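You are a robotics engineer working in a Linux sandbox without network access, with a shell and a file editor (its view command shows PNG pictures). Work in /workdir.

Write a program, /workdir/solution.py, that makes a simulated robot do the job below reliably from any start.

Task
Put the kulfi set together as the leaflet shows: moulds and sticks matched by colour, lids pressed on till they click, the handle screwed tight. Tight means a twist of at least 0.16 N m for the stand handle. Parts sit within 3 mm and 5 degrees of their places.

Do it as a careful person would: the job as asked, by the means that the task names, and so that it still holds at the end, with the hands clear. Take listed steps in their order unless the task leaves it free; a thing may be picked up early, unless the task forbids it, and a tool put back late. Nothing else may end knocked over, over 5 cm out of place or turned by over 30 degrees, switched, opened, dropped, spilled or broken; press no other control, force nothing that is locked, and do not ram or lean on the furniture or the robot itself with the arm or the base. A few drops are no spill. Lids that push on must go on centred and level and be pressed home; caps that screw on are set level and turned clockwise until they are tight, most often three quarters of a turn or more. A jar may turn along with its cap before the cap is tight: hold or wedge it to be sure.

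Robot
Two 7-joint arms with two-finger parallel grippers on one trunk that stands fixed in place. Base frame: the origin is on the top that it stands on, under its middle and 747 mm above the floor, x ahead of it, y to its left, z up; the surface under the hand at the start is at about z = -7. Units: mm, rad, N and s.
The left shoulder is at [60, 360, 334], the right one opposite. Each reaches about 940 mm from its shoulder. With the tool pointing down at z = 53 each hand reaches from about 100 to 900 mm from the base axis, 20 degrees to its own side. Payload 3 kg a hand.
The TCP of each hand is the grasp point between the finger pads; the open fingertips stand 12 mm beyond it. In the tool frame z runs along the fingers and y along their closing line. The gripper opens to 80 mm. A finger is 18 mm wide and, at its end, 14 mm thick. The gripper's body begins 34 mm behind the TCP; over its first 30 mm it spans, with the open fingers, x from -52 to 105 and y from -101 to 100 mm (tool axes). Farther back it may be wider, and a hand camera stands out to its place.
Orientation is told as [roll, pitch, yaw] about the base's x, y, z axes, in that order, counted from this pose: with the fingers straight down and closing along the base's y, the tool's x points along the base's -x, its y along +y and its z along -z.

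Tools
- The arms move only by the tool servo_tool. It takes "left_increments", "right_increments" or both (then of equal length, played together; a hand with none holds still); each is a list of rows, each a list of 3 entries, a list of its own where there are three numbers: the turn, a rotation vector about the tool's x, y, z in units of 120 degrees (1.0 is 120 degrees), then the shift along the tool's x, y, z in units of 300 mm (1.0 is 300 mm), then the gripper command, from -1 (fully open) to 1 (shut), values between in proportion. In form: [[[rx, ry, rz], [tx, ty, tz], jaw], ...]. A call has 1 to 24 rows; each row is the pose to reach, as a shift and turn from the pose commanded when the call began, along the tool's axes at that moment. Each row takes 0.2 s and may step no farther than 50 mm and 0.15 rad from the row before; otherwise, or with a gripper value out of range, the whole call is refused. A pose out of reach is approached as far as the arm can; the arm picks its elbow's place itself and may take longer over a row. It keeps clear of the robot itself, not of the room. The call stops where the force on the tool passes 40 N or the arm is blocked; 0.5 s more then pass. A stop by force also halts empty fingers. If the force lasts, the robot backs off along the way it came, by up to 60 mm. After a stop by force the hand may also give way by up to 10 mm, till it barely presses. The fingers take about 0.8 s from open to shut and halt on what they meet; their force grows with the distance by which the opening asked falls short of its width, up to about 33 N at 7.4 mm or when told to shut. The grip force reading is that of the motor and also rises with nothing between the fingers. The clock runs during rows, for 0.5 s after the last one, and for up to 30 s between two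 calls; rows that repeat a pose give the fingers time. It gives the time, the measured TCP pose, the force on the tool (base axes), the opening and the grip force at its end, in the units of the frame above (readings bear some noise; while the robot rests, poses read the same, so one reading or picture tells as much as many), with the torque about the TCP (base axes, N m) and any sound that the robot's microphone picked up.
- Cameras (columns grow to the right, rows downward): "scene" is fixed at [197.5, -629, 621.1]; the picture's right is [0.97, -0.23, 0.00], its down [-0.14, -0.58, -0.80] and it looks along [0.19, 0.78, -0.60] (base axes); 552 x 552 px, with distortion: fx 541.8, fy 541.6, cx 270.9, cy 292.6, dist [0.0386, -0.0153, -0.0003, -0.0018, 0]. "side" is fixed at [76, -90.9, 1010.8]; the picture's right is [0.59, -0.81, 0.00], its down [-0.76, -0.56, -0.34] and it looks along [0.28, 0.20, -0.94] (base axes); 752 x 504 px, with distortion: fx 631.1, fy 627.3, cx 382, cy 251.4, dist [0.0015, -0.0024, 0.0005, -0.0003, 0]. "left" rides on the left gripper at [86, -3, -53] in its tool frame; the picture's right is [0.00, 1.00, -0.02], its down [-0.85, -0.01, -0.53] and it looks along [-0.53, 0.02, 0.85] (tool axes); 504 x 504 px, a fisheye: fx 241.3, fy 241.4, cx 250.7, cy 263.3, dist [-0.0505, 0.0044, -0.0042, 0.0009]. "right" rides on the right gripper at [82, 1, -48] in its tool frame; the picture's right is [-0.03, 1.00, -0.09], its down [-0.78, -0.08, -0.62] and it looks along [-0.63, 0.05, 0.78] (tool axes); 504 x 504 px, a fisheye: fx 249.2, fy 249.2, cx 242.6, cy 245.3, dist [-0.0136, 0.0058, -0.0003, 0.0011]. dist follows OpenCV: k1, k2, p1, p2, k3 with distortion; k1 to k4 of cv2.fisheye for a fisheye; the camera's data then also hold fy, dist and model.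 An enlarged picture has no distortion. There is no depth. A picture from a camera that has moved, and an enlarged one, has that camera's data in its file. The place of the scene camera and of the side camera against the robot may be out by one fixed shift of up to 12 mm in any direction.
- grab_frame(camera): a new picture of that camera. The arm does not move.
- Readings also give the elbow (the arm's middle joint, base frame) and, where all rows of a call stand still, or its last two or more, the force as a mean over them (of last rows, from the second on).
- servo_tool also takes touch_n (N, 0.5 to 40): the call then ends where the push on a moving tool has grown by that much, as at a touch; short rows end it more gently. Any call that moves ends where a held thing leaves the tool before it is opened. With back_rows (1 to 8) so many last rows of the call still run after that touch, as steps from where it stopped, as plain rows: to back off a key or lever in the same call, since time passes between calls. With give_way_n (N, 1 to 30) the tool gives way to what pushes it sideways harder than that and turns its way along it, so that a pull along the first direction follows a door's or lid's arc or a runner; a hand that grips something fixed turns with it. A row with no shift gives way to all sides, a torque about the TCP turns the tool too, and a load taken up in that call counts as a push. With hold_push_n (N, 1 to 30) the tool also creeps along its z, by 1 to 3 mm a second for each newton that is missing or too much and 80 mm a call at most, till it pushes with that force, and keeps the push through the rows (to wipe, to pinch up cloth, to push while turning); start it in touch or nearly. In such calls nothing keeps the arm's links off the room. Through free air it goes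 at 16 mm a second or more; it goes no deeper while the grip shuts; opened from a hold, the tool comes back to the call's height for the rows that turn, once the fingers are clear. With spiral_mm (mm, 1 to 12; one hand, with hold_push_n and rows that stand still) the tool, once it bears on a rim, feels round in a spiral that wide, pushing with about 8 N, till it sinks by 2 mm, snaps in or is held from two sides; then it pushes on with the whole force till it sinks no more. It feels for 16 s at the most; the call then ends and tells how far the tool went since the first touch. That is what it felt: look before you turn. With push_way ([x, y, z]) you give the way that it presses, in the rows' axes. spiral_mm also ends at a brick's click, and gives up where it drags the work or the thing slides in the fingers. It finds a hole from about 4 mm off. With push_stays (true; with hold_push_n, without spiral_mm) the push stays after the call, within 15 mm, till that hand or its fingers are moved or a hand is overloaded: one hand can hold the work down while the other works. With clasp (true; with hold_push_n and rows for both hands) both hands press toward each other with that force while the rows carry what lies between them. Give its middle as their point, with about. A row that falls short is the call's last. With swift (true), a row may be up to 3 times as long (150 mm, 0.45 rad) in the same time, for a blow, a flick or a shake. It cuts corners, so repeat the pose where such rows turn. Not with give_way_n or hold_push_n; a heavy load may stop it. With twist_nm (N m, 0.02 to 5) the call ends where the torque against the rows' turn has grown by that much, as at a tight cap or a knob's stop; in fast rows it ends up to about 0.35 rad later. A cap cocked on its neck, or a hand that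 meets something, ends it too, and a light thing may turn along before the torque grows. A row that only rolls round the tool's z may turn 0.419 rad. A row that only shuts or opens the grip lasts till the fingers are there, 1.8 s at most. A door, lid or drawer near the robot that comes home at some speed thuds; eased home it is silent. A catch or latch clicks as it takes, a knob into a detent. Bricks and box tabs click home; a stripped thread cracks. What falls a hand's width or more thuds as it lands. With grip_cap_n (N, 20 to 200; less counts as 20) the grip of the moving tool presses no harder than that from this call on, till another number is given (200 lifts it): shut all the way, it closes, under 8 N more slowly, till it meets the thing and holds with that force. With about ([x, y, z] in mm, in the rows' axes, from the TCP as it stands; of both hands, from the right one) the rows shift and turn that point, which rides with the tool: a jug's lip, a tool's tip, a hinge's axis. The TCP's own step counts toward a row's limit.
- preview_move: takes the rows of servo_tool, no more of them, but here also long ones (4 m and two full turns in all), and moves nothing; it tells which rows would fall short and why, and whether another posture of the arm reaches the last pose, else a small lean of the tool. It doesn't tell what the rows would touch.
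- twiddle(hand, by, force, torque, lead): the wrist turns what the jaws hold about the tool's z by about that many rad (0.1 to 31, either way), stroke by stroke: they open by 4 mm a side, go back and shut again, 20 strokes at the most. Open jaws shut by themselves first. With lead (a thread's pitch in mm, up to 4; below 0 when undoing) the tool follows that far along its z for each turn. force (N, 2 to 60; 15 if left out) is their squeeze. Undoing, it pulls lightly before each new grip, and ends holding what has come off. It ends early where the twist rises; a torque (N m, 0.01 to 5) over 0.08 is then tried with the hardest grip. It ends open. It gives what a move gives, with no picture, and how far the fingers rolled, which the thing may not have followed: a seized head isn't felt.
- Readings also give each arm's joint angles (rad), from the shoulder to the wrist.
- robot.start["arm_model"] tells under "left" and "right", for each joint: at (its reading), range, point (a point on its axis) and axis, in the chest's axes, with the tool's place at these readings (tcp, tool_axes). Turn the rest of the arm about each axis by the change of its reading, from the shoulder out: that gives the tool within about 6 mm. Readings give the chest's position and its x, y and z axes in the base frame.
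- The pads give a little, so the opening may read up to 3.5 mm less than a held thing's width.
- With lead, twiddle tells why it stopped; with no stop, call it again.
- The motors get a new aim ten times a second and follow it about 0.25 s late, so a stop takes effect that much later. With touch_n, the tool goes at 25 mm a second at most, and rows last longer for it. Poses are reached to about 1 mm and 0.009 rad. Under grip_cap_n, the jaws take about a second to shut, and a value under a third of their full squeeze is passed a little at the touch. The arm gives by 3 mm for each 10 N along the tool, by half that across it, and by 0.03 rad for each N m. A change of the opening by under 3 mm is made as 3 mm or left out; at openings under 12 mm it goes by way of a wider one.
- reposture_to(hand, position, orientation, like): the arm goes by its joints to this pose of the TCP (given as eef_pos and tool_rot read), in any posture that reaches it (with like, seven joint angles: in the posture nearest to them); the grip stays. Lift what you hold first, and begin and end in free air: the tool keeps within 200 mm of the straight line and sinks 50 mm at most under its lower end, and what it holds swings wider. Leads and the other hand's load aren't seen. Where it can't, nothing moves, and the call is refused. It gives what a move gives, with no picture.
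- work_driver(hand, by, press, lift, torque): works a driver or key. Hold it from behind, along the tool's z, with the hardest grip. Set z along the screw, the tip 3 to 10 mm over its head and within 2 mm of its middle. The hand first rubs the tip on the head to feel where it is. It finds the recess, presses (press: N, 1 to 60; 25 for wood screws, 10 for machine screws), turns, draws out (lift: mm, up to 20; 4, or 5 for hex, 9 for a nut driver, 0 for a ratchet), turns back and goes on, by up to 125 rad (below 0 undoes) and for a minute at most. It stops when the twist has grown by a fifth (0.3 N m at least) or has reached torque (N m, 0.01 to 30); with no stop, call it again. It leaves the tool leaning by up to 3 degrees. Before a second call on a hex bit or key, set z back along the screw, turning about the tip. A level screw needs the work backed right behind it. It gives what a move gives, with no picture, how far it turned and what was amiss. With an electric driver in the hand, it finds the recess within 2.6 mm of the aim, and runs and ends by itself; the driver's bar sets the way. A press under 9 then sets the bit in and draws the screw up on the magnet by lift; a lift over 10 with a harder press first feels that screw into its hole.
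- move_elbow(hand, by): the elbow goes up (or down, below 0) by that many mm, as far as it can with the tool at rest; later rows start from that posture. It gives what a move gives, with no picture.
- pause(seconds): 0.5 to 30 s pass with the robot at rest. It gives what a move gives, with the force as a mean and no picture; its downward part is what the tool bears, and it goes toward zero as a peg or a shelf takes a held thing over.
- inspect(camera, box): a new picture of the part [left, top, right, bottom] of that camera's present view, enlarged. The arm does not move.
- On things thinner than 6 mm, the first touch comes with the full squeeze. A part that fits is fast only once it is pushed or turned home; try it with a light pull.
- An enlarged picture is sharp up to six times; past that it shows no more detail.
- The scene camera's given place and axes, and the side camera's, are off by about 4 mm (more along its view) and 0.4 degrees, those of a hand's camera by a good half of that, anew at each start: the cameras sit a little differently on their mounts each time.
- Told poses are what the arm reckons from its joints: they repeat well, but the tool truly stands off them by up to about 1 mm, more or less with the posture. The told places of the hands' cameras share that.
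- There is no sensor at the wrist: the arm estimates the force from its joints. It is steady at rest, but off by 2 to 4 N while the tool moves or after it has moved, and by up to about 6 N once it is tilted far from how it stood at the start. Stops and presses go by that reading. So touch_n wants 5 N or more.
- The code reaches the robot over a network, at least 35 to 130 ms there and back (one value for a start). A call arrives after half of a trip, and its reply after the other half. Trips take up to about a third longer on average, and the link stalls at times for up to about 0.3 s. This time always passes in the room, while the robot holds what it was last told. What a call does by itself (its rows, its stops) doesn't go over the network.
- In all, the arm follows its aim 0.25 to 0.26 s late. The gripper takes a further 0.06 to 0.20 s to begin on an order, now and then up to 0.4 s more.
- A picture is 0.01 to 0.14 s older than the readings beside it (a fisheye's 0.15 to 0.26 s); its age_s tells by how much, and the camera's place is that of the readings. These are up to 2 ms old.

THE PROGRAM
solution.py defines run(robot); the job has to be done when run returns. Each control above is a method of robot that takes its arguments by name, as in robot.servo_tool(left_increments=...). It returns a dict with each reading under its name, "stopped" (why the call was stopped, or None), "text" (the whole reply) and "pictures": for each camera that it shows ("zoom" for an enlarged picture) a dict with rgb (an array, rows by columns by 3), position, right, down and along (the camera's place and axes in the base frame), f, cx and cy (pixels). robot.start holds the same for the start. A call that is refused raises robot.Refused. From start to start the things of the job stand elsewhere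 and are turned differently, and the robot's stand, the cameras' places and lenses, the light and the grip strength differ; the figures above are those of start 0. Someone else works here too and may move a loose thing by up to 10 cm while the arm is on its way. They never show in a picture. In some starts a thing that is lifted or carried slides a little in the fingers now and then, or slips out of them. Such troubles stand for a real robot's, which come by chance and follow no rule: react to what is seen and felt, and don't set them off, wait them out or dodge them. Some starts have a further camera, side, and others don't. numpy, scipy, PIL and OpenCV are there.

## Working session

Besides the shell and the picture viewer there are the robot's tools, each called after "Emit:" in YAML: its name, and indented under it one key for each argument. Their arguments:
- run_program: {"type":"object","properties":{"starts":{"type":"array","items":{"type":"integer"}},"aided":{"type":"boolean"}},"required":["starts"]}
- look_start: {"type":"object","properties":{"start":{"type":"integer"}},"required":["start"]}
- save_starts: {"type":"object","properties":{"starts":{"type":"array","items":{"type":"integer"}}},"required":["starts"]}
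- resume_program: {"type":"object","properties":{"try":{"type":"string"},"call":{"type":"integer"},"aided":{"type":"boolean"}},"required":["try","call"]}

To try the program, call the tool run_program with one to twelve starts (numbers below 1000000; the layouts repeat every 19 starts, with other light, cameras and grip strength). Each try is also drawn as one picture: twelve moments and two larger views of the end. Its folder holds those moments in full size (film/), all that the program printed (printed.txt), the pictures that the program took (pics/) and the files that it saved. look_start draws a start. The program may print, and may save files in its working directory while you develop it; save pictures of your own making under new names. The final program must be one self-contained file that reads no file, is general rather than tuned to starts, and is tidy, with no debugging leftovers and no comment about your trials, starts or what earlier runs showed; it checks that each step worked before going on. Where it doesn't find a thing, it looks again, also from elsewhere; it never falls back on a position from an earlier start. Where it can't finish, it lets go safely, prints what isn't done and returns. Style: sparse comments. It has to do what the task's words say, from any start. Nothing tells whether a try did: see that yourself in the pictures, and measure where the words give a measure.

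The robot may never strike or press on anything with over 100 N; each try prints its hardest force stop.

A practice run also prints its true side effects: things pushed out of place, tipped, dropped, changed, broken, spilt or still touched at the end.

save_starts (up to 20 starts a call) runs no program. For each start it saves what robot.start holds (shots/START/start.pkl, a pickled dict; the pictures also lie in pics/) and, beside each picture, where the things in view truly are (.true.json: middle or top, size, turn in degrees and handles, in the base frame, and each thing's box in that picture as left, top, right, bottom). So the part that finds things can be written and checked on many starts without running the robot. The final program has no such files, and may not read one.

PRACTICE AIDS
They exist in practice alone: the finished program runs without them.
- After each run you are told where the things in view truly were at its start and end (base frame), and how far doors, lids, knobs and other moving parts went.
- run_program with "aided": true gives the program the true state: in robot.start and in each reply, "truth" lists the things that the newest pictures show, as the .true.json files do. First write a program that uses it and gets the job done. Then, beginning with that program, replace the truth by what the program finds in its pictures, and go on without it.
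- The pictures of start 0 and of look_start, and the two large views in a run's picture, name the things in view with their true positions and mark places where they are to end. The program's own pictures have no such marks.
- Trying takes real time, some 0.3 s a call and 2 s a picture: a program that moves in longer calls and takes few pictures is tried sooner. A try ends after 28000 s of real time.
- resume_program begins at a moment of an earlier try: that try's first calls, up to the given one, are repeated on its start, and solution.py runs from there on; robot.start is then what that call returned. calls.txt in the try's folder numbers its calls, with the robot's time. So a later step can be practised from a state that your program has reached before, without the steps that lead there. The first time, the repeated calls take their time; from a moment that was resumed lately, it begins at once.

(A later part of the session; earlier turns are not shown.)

```bash
cd /workdir && sed -n 331,610p dev/e_job.py; cat dev/z_debug.py
```

```text
        if best.cost == np.inf:
            raise Trouble(f"no {kind} can be reached")
        return best

    def fetch(self, plan):
        arm, grip, part = plan.arm, plan.grip, plan.part
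        self.attempt = [(arm, plan.start)]
        self.bring(arm, plan.start.place, plan.start.axes)
        arm.set_jaws(grip.width + GRASP_PLAY)
        arm.clicked = False

        def aim():
            rotation = turn(swing(plan.part.axis, part.axis))
            place = part.foot + rotation @ (plan.start.place - plan.part.foot)
            arm.move(np.r_[place[:2], arm.place[2]], rotation @ plan.start.axes)
            return place

        arm.look()
        part = self.locate(arm, part, 4)
        hover = np.r_[aim()[:2], part.hull()[:, 2].max() + FINGERTIP + 18]
        if arm.place[2] > hover[2] + 1 and arm.feel(hover):
            raise Trouble(f"the hand met something above the {part}")
        arm.settle()
        part = self.locate(arm, part, 2)
        place = aim()
        if arm.feel(place - 3 * grip.lands * UP, 6 if grip.lands else 8, gentle=9 if grip.lands else 4):
            if arm.place[2] > place[2] + 4:
                raise Trouble(f"the hand met something beside the {part}")
            arm.move(arm.place + 0.6 * UP)
        arm.set_jaws(0)
        if not -6 < arm.width - grip.width < 3:
            arm.set_jaws(grip.width + GRASP_PLAY)
            raise Trouble(f"the fingers missed the {part}")
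        self.loose.remove(plan.part)
        self.note_socket(part)
        arm.grip = grip
        arm.attach(part, arm.measured)
        arm.held = arm.held.at(arm.held.foot * [1, 0, 1], unit(arm.held.axis * [1, 0, 1]))
        ring = self.stand.ring_at(part)
        rest = self.stand.seat(part.kind, ring).foot - part.foot
        if part.kind in ("handle", "lid") and grip.final and np.hypot(*rest[:2]) < 4 and -rest[2] < self.depth(part) - 3:
            if self.push_home(arm, arm.place + rest * UP):
                return self.finish(arm, ring)
        arm.move(arm.place + 40 * (part.axis if part.upright else UP), step=12)

    def shove(self, plan):
        arm, place = plan.arm, plan.start.place
        self.attempt = [(arm, plan.start)]
        self.bring(arm, place, plan.start.axes)
        arm.set_jaws(0)
        if arm.feel(place, 6, gentle=9):
            if arm.place[2] > place[2] + 6:
                raise Trouble(f"the hand met something beside the {plan.part}")
            arm.move(arm.place + 1.5 * UP)
        arm.feel(arm.place + plan.stroke, 6)
        arm.move(arm.place - 3 * unit(plan.stroke))
        arm.move(arm.place + 50 * UP, step=15)
        self.failures.append(self.attempt.pop())
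        self.survey()

    def hand_over(self, giver):
        """Passes a lid that was taken upside down to the other hand, which takes it the right way up."""
        taker = giver.other
        if taker.held:
            self.put_aside(taker)
        self.bring(giver, *easier_pose(giver, giver.held.at([400, 0, self.middle[2] + 320], taker.outward * Y), 0))
        giver.settle()
        self.locate_held(giver)
        lid = giver.carried(giver.measured)
        taker.grip = side_grip(lid, 0, 0.0)
        place, axes = easier_pose(taker, lid, np.pi / 2)
        self.travel(taker, place + 120 * lid.axis, axes)
        taker.set_jaws(taker.grip.width + 2 * GRASP_PLAY)
        taker.move(place + 50 * lid.axis, step=15)
        taker.feel(place, 10)
        if np.linalg.norm(taker.measured[0] - place) < 5:
            taker.set_jaws(0)
        if abs(taker.width - taker.grip.width) < 4:
            giver.held = None
            taker.attach(lid, taker.measured)
        (giver if taker.held else taker).set_jaws(taker.grip.width + 2 * GRASP_PLAY)
        taker.move(place + 120 * lid.axis, step=15)
        if not taker.held:
            raise Trouble(f"the {lid} could not be handed over")

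    def deliver(self, arm):
        if arm.held.kind == "lid" and np.cos(arm.grip.lean) < 0:
            return self.hand_over(arm)
        planner = self.planner()
        for goals, good_enough in zip(self.goal_sets(planner, arm.held), (4, 14, np.inf)):
            cost, goal, end = planner.delivery(arm, goals)
            if cost < good_enough:
                break
        else:
            self.put_aside(arm)
            raise Trouble("a part had to be put aside for a new grip")
        self.attempt = [(arm, end)]
        self.bring(arm, end.place, end.axes)
        view = arm.look()
        if self.locate_held(arm):
            return
        if goals[goal]:
            self.set_down(arm, goal)
        else:
            ring = self.stand.ring_at(goal)
            self.locate_stand(arm, view, 4)
            self.fit_in(arm, ring)

    def align(self, arm, goal):
        """Brings the held part in line above `goal`. Gives the tool's place once the part is down there."""
        axes = turn(swing(arm.carried().axis, goal.axis)) @ arm.axes
        place = goal.foot - axes @ arm.held.foot
        arm.move(place + UP * (arm.carried().foot - goal.foot)[2], axes, 10)
        return place

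    def release(self, arm):
        part, arm.held = arm.carried(arm.measured), None
        self.loose.append(part)
        arm.set_jaws(arm.grip.width + RELEASE_PLAY)
        arm.move(np.r_[arm.place[:2], part.hull()[:, 2].max() + FINGERTIP + 25], step=15)
        return self.loose.pop()

    def set_down(self, arm, spot):
        if arm.feel(self.align(arm, spot) + (45 if spot.kind == "stick" else 25) * UP):
            raise Trouble(f"something is in the way of the {spot}")
        arm.settle()
        self.locate_held(arm)
        place = self.align(arm, spot)
        if not arm.feel(place - 8 * UP, 6, gentle=16) or arm.place[2] > place[2] + 6:
            raise Trouble(f"the {spot} found no flat place")
        arm.move(arm.place + 0.3 * UP)
        self.loose.append(spot.at(self.release(arm).foot, spot.axis))

    def depth(self, part):
        """How far a part goes into its seat."""
        return self.stand.scale * (ENTRY_HEIGHT[part.kind] - SEAT_HEIGHT[part.kind])

    def target(self, arm, kind, ring):
        """The seat of the held part, measured on what it goes into."""
        if kind not in HOSTS:
            self.locate_stand(arm, arm.zoom(self.stand), 1.5)
            return self.stand.seat(kind, ring)
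        seat, host = self.stand.seat(kind, ring), self.stand.seat(HOSTS[kind], ring)
        self.stand.fitted.remove((host.kind, ring))
        found = self.locate(arm, host, 1.5)
        self.stand.fitted.add((host.kind, ring))
        return seat.at(seat.foot + (found.top - host.top) * [1, 1, 0])

    def fit_in(self, arm, ring):
        seat = self.stand.seat(arm.held.kind, ring)
        hover = self.align(arm, seat) + UP * (self.depth(seat) + self.HOVER[seat.kind])
        if arm.place[2] > hover[2] + 1 and arm.feel(hover):
            raise Trouble(f"something is in the way of the {seat}")
        for _ in range(3):
            arm.settle()
            if self.locate_held(arm):
                return
            if self.push_home(arm, self.align(arm, self.target(arm, seat.kind, ring))):
                return self.finish(arm, ring)
            arm.move(np.r_[arm.place[:2], hover[2]], step=15)
        raise Trouble(f"the {seat} does not go in")

    def push_home(self, arm, place):
        """Lowers the held part into its seat by touch. Tells whether it got there."""
        kind, depth = arm.held.kind, self.depth(arm.held)
        if not arm.feel(place - 7 * UP, 6, gentle=min(depth, 6) + 13):
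            return False
        short = arm.place[2] - place[2]
        if kind == "handle":
            return short < depth - 3
        if kind == "lid":
            for force in (24, 31, 36):
                if arm.clicked or short > depth - 1:
                    break
                arm.feel(arm.place - 19 * UP, force, gentle=19)
            return arm.clicked or arm.place[2] - place[2] < 0.8
        if kind == "stick" and short < depth - 8:
            arm.feel(place - 10 * UP, 14, gentle=19)
            return arm.place[2] - place[2] < 2.5
        return short < 1.6

    def finish(self, arm, ring):
        """Lets go of a part that has gone into its seat, and checks that it is home."""
        kind = arm.held.kind
        if kind == "handle":
            self.screw_tight(arm)
        else:
            self.secured.add((kind, ring))
            self.release(arm)
        self.loose.append(self.stand.seat(kind, ring))
        self.locate_stand(arm, arm.look(), 4)
        part = self.locate(arm, self.stand.seat(kind, ring), 2, lean=0.03)
        self.loose.pop()
        self.book(part)

    def screw_tight(self, arm):
        upright = turn(swing(arm.axes[:, 2], -UP)) @ arm.axes
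        knob = arm.carried().foot[2] + GRIP_SITES["handle"][0][0] * self.stand.scale + PAD_MIDDLE
        centred = np.r_[self.stand.foot[:2], knob]
        arm.held = None
        if np.linalg.norm(centred - arm.place) > 2 or arm.axes[2, 2] > -np.cos(0.03):
            arm.set_jaws(arm.grip.width + GRASP_PLAY)
            arm.move(centred, upright, 10)
        for _ in range(4):
            arm.twiddle(12, TIGHT_TORQUE)
            if arm.reply["stopped"]:
                break
        if "torque asked" in (arm.reply["stopped"] or ""):
            self.secured.add(("handle", None))
        arm.move(arm.place + 45 * UP, step=15)

    def assemble(self):
        self.survey()
        for _ in self.steps:
            kinds = [kind for kind in ORDER if self.stand.vacant(kind)]
            if not kinds:
                return
            unsure = [part for part in self.unsure if part.kind == kinds[0]]
            loaded = [arm for arm in self.arms if arm.held and arm.held.kind == kinds[0]]
            if unsure:
                self.examine(unsure[0])
            elif loaded:
                self.deliver(loaded[0])
            else:
                plan = self.choose(kinds[0])
                (self.shove if isinstance(plan, Shove) else self.fetch)(plan)

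    def put_aside(self, arm):
        spots = self.free_spots(arm.held)
        poses = [arm.held.at(spot) for spot in spots if arm.held.kind != "stick"]
        poses += [arm.held.laid(spot, bearing) for spot in spots[:4] for bearing in np.radians(np.arange(0, 360, 60))]
        cost, goal, end = self.planner().delivery(arm, {pose: 1 if pose.upright else 5 for pose in poses})
        if cost < np.inf:
            self.bring(arm, end.place, end.axes)
            self.set_down(arm, goal)
        elif spots:
            spot = spots[arm.reach(spots + 100 * UP, np.tile(TOOL_DOWN, (len(spots), 1, 1)))[1].argmax()]
            self.bring(arm, spot, TOOL_DOWN)
            arm.feel(spot, 6)
            self.release(arm)

    def leave(self):
        """Empties the hands and takes them clear."""
        for arm in sorted(self.arms, key=lambda arm: arm in self.parked):
            for step in [self.put_aside] * 2 + [self.park] * 2:
                if arm.held or step == self.park:
                    try:
                        step(arm)
                    except Trouble as trouble:
                        print(f"While leaving: {trouble}.")

    def run(self):
        calibrated = False
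        for _ in range(self.MOST_TROUBLES):
            try:
                if not calibrated:
                    self.find_stand()
                    self.calibrate()
                    calibrated = True
                self.assemble()
                break
            except Trouble as trouble:
                print(f"Looking again: {trouble}.")
                self.failures, self.attempt = self.failures + self.attempt, []
        self.leave()
        if not calibrated:
            print("Not done: the stand could not be measured, so no part is fitted.")
            return
        missing = [str(self.stand.seat(kind, ring)) for kind in ORDER for ring in self.stand.vacant(kind)]
        print(f"Not done: {', '.join(missing)}." if missing else "The kulfi set is assembled.")


def run(robot):
    Job(robot).run()


# ---------------------------------------------------------------- debug wrappers (never in the final file)
import pickle, time, traceback
np.set_printoptions(suppress=True, precision=1, linewidth=200)
_D = dict(n=0, t=0.0, log=[], rec=[], job=None, truth=None)
def _log(*a): _D['log'].append(f"[{_D['n']} {_D['t']:.0f}s] " + ' '.join(str(x) for x in a))
def _plain(o):
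    if isinstance(o, Body): return ('B', o.kind, o.colour, o.scale, o.foot, o.axis)
    if isinstance(o, Stand): return ('S', o.foot, o.axes, o.scale, o.colours, set(o.fitted))
    if isinstance(o, View): return ('V', o._n, o._pic, o.position, o.axes, o.tool, o.opening, o._grey)
    if isinstance(o, (list, tuple)): return [_plain(x) for x in o]
    return o
class _Spy:
    def __init__(s, r): s._r = r; s.start = r.start; s.Refused = r.Refused
    def __getattr__(s, name):
        f = getattr(s._r, name)
        def call(**kw):
            if _D.get('drop') and name == 'servo_tool': _drop(kw)
            r = f(**kw); _D['n'] += 1; _D['t'] = r.get('time', _D['t'])
            if r.get('truth'): _D['truth'] = r['truth']
            heard = [l for l in r['text'].split('\n') if 'heard' in l or 'rolled' in l or 'out of reach' in l]
            if 'out of reach' in r['text'] or name == 'reposture_to': heard += [r[k + '_joint angles'] for k in ('left', 'right')] + [r[k + '_eef_pos'] for k in ('left', 'right')]
            st = r.get('stopped')
            st = st and 'as much as was asked' not in st and st.split('; the commanded')[0]
            if heard or st: _log('  !!', name, st or '', heard)
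            return r
        return call
_RNG = np.random.default_rng()
def _drop(kw):
    arm, left = _D['drop']; rows = kw.get(arm.side + '_increments')
    if rows is None: return
    if not arm.held: _D['drop'] = None
    elif left < len(rows):
        for row in rows[left:]: row[2] = 1 - (arm.width + 6) / 40
        _D['drop'] = None; _log('DROP', arm.held, arm.place)
    else: _D['drop'] = arm, left - len(rows)
_vi = View.__init__
def _view_init(s, picture, position, axes, tool, opening, grey):
    _vi(s, picture, position, axes, tool, opening, grey); s._n = _D['n']; s._grey = grey
    s._pic = {k: v for k, v in picture.items() if k != 'rgb'}
View.__init__ = _view_init
def _true(b):
    T = [t for t in _D['truth'] or [] if t['name'].endswith(b.kind if isinstance(b, Body) else 'stand')]
    if not T: return ''
    t = min(T, key=lambda t: np.linalg.norm(np.array(t['centre']) - b.centre)); d = b.centre - t['centre']
    return f" err{d if isinstance(b, Body) else d[:2]} tt{t['tilt']}" if np.linalg.norm(d[:2]) < 20 else ''
_fit = fit_outline
def fit_outline(view, thing, moves, blockers=(), pivot=None):
    out, q = _fit(view, thing, moves, blockers, pivot)
    who = [f.name for f in traceback.extract_stack()[:-1] if f.name[0] != '<' and f.name != 'fit_held'][-1]
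    if who in ('refined', 'search_held'): return out, q
    view = view[0]
    _D['rec'].append(('fit', who, _plain([view, thing, moves, blockers, pivot, out, q]), _D['truth']))
    ex = f"tilt{np.degrees(np.linalg.norm(swing(thing.axis, out.axis))):.1f}/{np.degrees(np.arccos(min(1,out.axis[2]))):.1f}" if isinstance(out, Body) else f"yaw{np.degrees(out.yaw - thing.yaw):.1f}"
    if who != 'calibrate' and who != 'spot_stand': _log('  fit', who, thing if isinstance(thing, Body) else 'stand', f"q{q:.2f} d{out.centre - thing.centre} {ex}{_true(out)}")
    return out, q
def _wrap(cls, name, before=None, after=None):
    f = getattr(cls, name)
    def g(s, *a, **k):
        if before: before(s, *a, **k)
        t0 = time.process_time(); r = f(s, *a, **k); _D['cpu'] = time.process_time() - t0
        if after: after(s, r, *a, **k)
        return r
    setattr(cls, name, g)
_wrap(Arm, 'feel', after=lambda s, r, place, force=8, gentle=0: (r or gentle) and _log('  feel', force, 'touch' if r else 'free', 'left over', s.measured[0] - place, 'F', np.array(s.reply[s.side + '_contact_force'])))
_wrap(Arm, 'set_jaws', after=lambda s, r, o: o == 0 and _log('  width', s.width, 'q', np.round(s.joints, 2).tolist()))
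_wrap(Job, 'choose', after=lambda s, p, kind: _log('PLAN', p.part, p.part.foot, f'az{p.part.axis[2]:.2f}', p.arm.side, f"SHOVE{p.stroke}" if isinstance(p, Shove) else f"lean{np.degrees(p.grip.lean):.0f} w{p.grip.width:.1f}", f"cost{p.cost:.1f}/{p.start.cost:.1f} cpu{_D['cpu']:.0f}"))
_wrap(Job, 'fit_in', before=lambda s, arm, ring: _log(' SEAT', arm.held, ring, 'q', np.round(arm.joints, 2).tolist()))
_wrap(Job, 'set_down', before=lambda s, arm, spot: _log(' STAGE', arm.held, spot.foot, 'q', np.round(arm.joints, 2).tolist()))
_wrap(Job, 'calibrate', after=lambda s, r: _log('CALIB', s.stand.foot, f"dia{178 * s.stand.scale:.1f} yaw{np.degrees(s.stand.yaw):.1f}", *[np.r_[a.eye_error[:3], 1000 * a.eye_error[3:]] for a in s.arms]))
def _surveyed(s, r):
    _D['rec'].append(('survey', '', _plain([s.views, s.stand, s.loose, dict(s.wanted()), s.middle]), _D['truth']))
    _log('SURVEY', len(s.views), 'views', len(s.loose), 'of', sum(s.wanted().values()), f"cpu{_D['cpu']:.0f} stand", s.stand.foot, '|', ' '.join(f"{p.colour[0]}{p.kind[0]}{'~' if p in s.unsure else ''}{p.centre[0]:.0f},{p.centre[1]:.0f}" for p in s.loose))
_wrap(Job, 'survey', after=_surveyed)
_wrap(Job, 'book', after=lambda s, r, p: _log('  BOOK', p, 'loose' if p in s.loose else 'home', p.foot - s.stand.seat(p.kind, s.stand.ring_at(p)).foot, f'tilt{np.degrees(p.tilt):.1f}', _true(p)))
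def _refined(s, r, o):
    _D['rec'].append(('refined', '', _plain([s.views, s.model, s.blockers, o, r]), _D['truth']))
    _log('  refined', s.model, len(s.views), *[f'{b[0]:.2f}({a[0]:.2f}){b[1].centre.round()}t{np.degrees(b[1].tilt):.0f}' for a, b in sorted(zip(o, r), key=lambda x: -x[1][0])[:3]])
_wrap(PartSearch, 'refined', after=_refined)
def _fetched(s, r, plan):
    k = plan.part.kind
    if plan.arm.held and plan.part.upright and _D.get('n' + k, 0) < 3 and _RNG.random() < _DROP.get(k, 0):
        _D['n' + k] = _D.get('n' + k, 0) + 1 + 2 * (k == 'handle'); _D['drop'] = plan.arm, int(_RNG.integers(0, 32))
_wrap(Job, 'fetch', after=_fetched)
_DROP = dict(_ODDS)
_adj = adjust
def adjust(stand, sightings):
    _D['rec'].append(('adjust', '', _plain([stand, sightings]), _D['truth'])); return _adj(stand, sightings)
def _trouble_init(s, m): Exception.__init__(s, m); _log('TROUBLE', m)
Trouble.__init__ = _trouble_init
Job.MOST_TROUBLES = _MOST
_run = run
_print = print
def print(*a):
    if not str(a[0]).startswith('Looking again'): _print(*a)
def run(robot):
    try: _run(_Spy(robot))
    except Exception: _log(traceback.format_exc()); print(traceback.format_exc()[-700:])
    finally:
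        open('log.txt', 'w').write('\n'.join(_D['log']) + '\n'); pickle.dump(_D['rec'], open('rec.pkl', 'wb'))
        print('calls', _D['n'], 'time', _D['t'])
```

```bash
cd /workdir && cp -r dev dev_bak6 && grep -n -A8 "def bring" dev_bak5/e_job.py; cat dev/ed.py dev/t8.py dev/rec.py dev/ev.sh; ls runs | tail -12
```

```text
45:    def bring(self, arm, place, axes):
46-        self.park(arm.other)
47-        if abs(arm.joints[2]) > 1.05:
48-            self.travel(arm, np.array([440, arm.outward * 250, 320.0]), TOOL_DOWN)
49-            arm.untwist()
50-        self.travel(arm, np.array(place, float), axes)
51-
52-    def overview(self, arm):
53-        if not arm.held and arm.opening < 80:
def sub(p,*pairs):
    p='/workdir/dev/'+p; s=open(p).read()
    for a,b in pairs:
        assert s.count(a)>=1,(p,a); s=s.replace(a,b)
    open(p,'w').write(s)
def func(p,name,text,indent=4):
    """replace a def (method if indent=4) by text"""
    import re
    p='/workdir/dev/'+p; s=open(p).read()
    m=list(re.finditer(r'^'+' '*indent+r'def '+name+r'\(.*\n(?:(?:'+' '*(indent+1)+r'.*)?\n)*',s,re.M)); assert len(m)==1,(name,len(m)); m=m[0]
    old=m.group(0); tail=old[len(old.rstrip('\n')):]
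    open(p,'w').write(s[:m.start()]+(text.strip('\n')+tail if text else '')+s[m.end():])
# offline planner test on the first survey of runs:  t8.py runs...
from rec import *
import time,types
np.set_printoptions(suppress=True,precision=0,linewidth=200)
def job(run,k=0):
    s=int(run.split('start')[1]); st=pickle.load(open(f'shots/{s%19}/start.pkl','rb'))
    J=Job(types.SimpleNamespace(start=st))
    d=[r for r in pickle.load(open(f'{run}/rec.pkl','rb')) if r[0]=='survey'][k]; (V,stand,loose,wanted,mid),truth=build(run,d[2]),d[3]
    for v in V: v.mask_hand()
    J.stand,J.loose,J.views,J.middle=stand,loose,V,mid; J.truth=truth; J.want=wanted
    for p in loose: J.note_socket(p)
    sp=J.spot_stand; J.travel=lambda *a:None; J.overview=lambda a:None
    def fake(v): J.stand=stand; return True
    J.spot_stand=fake; J.find_stand(); J.spot_stand=sp; J.middle=mid; J.far=max(J.far,leaflet_foot(V,stand)-5)
    return J
def play(J,kinds=ORDER,once=False):
    o=[]; J.bring=lambda *a:None; J.locate_held=lambda a:False; J.locate_stand=lambda *a:None
    def fi(arm,ring): J.stand.fitted.add((arm.held.kind,ring)); o.append(f'>{ring}')
    def sd(arm,spot): J.loose.append(spot); o.append(f'>{"" if spot.upright else "~"}{spot.foot[:2]}')
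    J.fit_in,J.set_down=fi,sd
    try:
      for kind in kinds:
        while J.stand.vacant(kind) and len(o)<70:
            n=len(J.stand.fitted)
            p=J.choose(kind); J.loose.remove(p.part); a=p.arm; a.grip=p.grip; a.held=p.part; a.look=lambda:None
            o.append(f" {kind[0]}:{a.side[0]}{np.degrees(p.grip.lean):.0f}({p.cost:.1f})")
            try: J.deliver(a)
            finally: a.held=None
            if once and len(J.stand.fitted)>n: return ''.join(o)
    except Trouble as e: o.append(' TROUBLE '+str(e))
    return ''.join(o)
if __name__=='__main__':
  for run in sys.argv[1:]:
    J=job(run); t0=time.time()
    st,fa=find_parts(J.views,J.want,J.stand,J.bounds(),[]); print(run,J.middle,len(st),len(fa),'%.1fs'%(time.time()-t0)); J.loose=st+fa
    t0=time.time(); print('  ',play(J),'%.1fs'%(time.time()-t0))
# offline access to rec.pkl of debug runs
import sys,glob,pickle; sys.path.insert(0,'/workdir/dev')
import clean; from clean import *
from sheet import sheet
np.set_printoptions(suppress=True,precision=2,linewidth=200)
import json,functools
@functools.cache
def index(run):
    o={}
    for f in sorted(glob.glob(f'{run}/pics/*.json')):
        if 'true' not in f: d=json.load(open(f)); o[key(d)]=f[:-4]+'png'
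    return o
def key(d): return tuple(round(float(x),3) for x in [*d['position'],d['f'],d['cx'],d.get('age_s',0)])
def image(run,pic):
    return cv2.imread(index(run)[key(pic)])[...,::-1].copy()
def build(run,o):
    if isinstance(o,tuple) and o and o[0]=='B': return Body(*o[1:])
    if isinstance(o,tuple) and o and o[0]=='S':
        s=Stand(o[1],0,o[3],o[4]); s.axes=o[2]; s.fitted=o[5]; return s
    if isinstance(o,tuple) and o and o[0]=='V':
        pic=dict(o[2]); pic['rgb']=cv2.imdecode(pic['enc'],1) if 'enc' in pic else image(run,pic)
        v=View(pic,*o[3:]); v.n=o[1]; v.raw=pic['rgb']; return v
    if isinstance(o,list): return [build(run,x) for x in o]
    return o
def records(run,typ=None,who=None,kind=None,n=None):
    for t,w,data,truth in pickle.load(open(f'{run}/rec.pkl','rb')):
        if typ and t!=typ or who and w not in who.split(','): continue
        if kind and (data[1][1] if data[1][0]=='B' else 'stand')!=kind: continue
        if n and data[0][1] not in n: continue
        yield w,build(run,data),truth
def overlay(view,things,blockers=(),label='',k=2,r=2,cols=((0,255,0),(0,0,255),(255,255,0))):
    im=view.raw[...,::-1].astype(np.float32); im=np.clip(255*(im/max(np.percentile(im,98),60))**0.8,0,255).astype(np.uint8)
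    im=cv2.resize(im,None,fx=k,fy=k,interpolation=cv2.INTER_CUBIC)
    for i,t in enumerate(things):
        p,_,_=t.outline(view.position); p=p[view.shows(p,t.solids(),blockers)]
        for u,v in (view.project(p)+.5)*k-.5: cv2.circle(im,(int(round(u)),int(round(v))),r,cols[i%len(cols)],-1)
    im=im[::-1,::-1].copy(); cv2.putText(im,f'{view.n} {label}',(6,36),0,1.2,(0,255,255),2); return im
if __name__=='__main__':
    # rec.py run n1,n2,.. [ncols width]
    run=sys.argv[1]; ns=[int(x) for x in sys.argv[2].split(',')]; ims=[]
    for w,(v,thing,moves,bl,pivot,out,q),truth in records(run,'fit',n=ns):
        ims.append(overlay(v,[out],bl,f'{w} q{q:.2f}'))
    n,w=(int(sys.argv[3]),int(sys.argv[4])) if len(sys.argv)>3 else (3,520)
    cv2.imwrite('my/a.png',sheet(ims,min(n,len(ims)),w,w))
#!/bin/bash
# ev.sh run [from to]: compact event list
awk -v a=${2:-0} -v b=${3:-99999} '{n=substr($1,2)+0} n>=a && n<=b' $1/log.txt | grep -E "PLAN|TROUBLE|DROP|STAGE|BOOK|!!|NUDGE|PASS|Error|File" | grep -v "reposture_to\|snap\|fingers rolled\|slipped out\|left the tool\|^.*servo_tool  \['heard: thud'\]$" | sed -E 's/^\[([0-9]+) [0-9]+s\] */\1 /; s/ q \[.*//; s/ cpu.*//; s/ w[0-9.]+ / /; s/ az1.00//; s/ home .*/ home/; s/ +/ /g; s/\.[0-9]?([] ])/\1/g; s/(pink|yellow|green|white|blue) (mould|lid|stick|handle)/\1-\2/; s/hand out of reach, approached as far as the arm can: row[0-9, ]*//; s/!! servo_tool//; s/ err.*//' | cut -c1-${W:-110} | awk '{k=$0; sub(/^[0-9]+ /,"",k); if(k!=p && k!=pp) print; pp=p; p=k}'
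017_start4
017_start7
017_start8
017_start9
018_start100
018_start101
018_start102
018_start103
018_start104
018_start105
018_start109
018_start110
```

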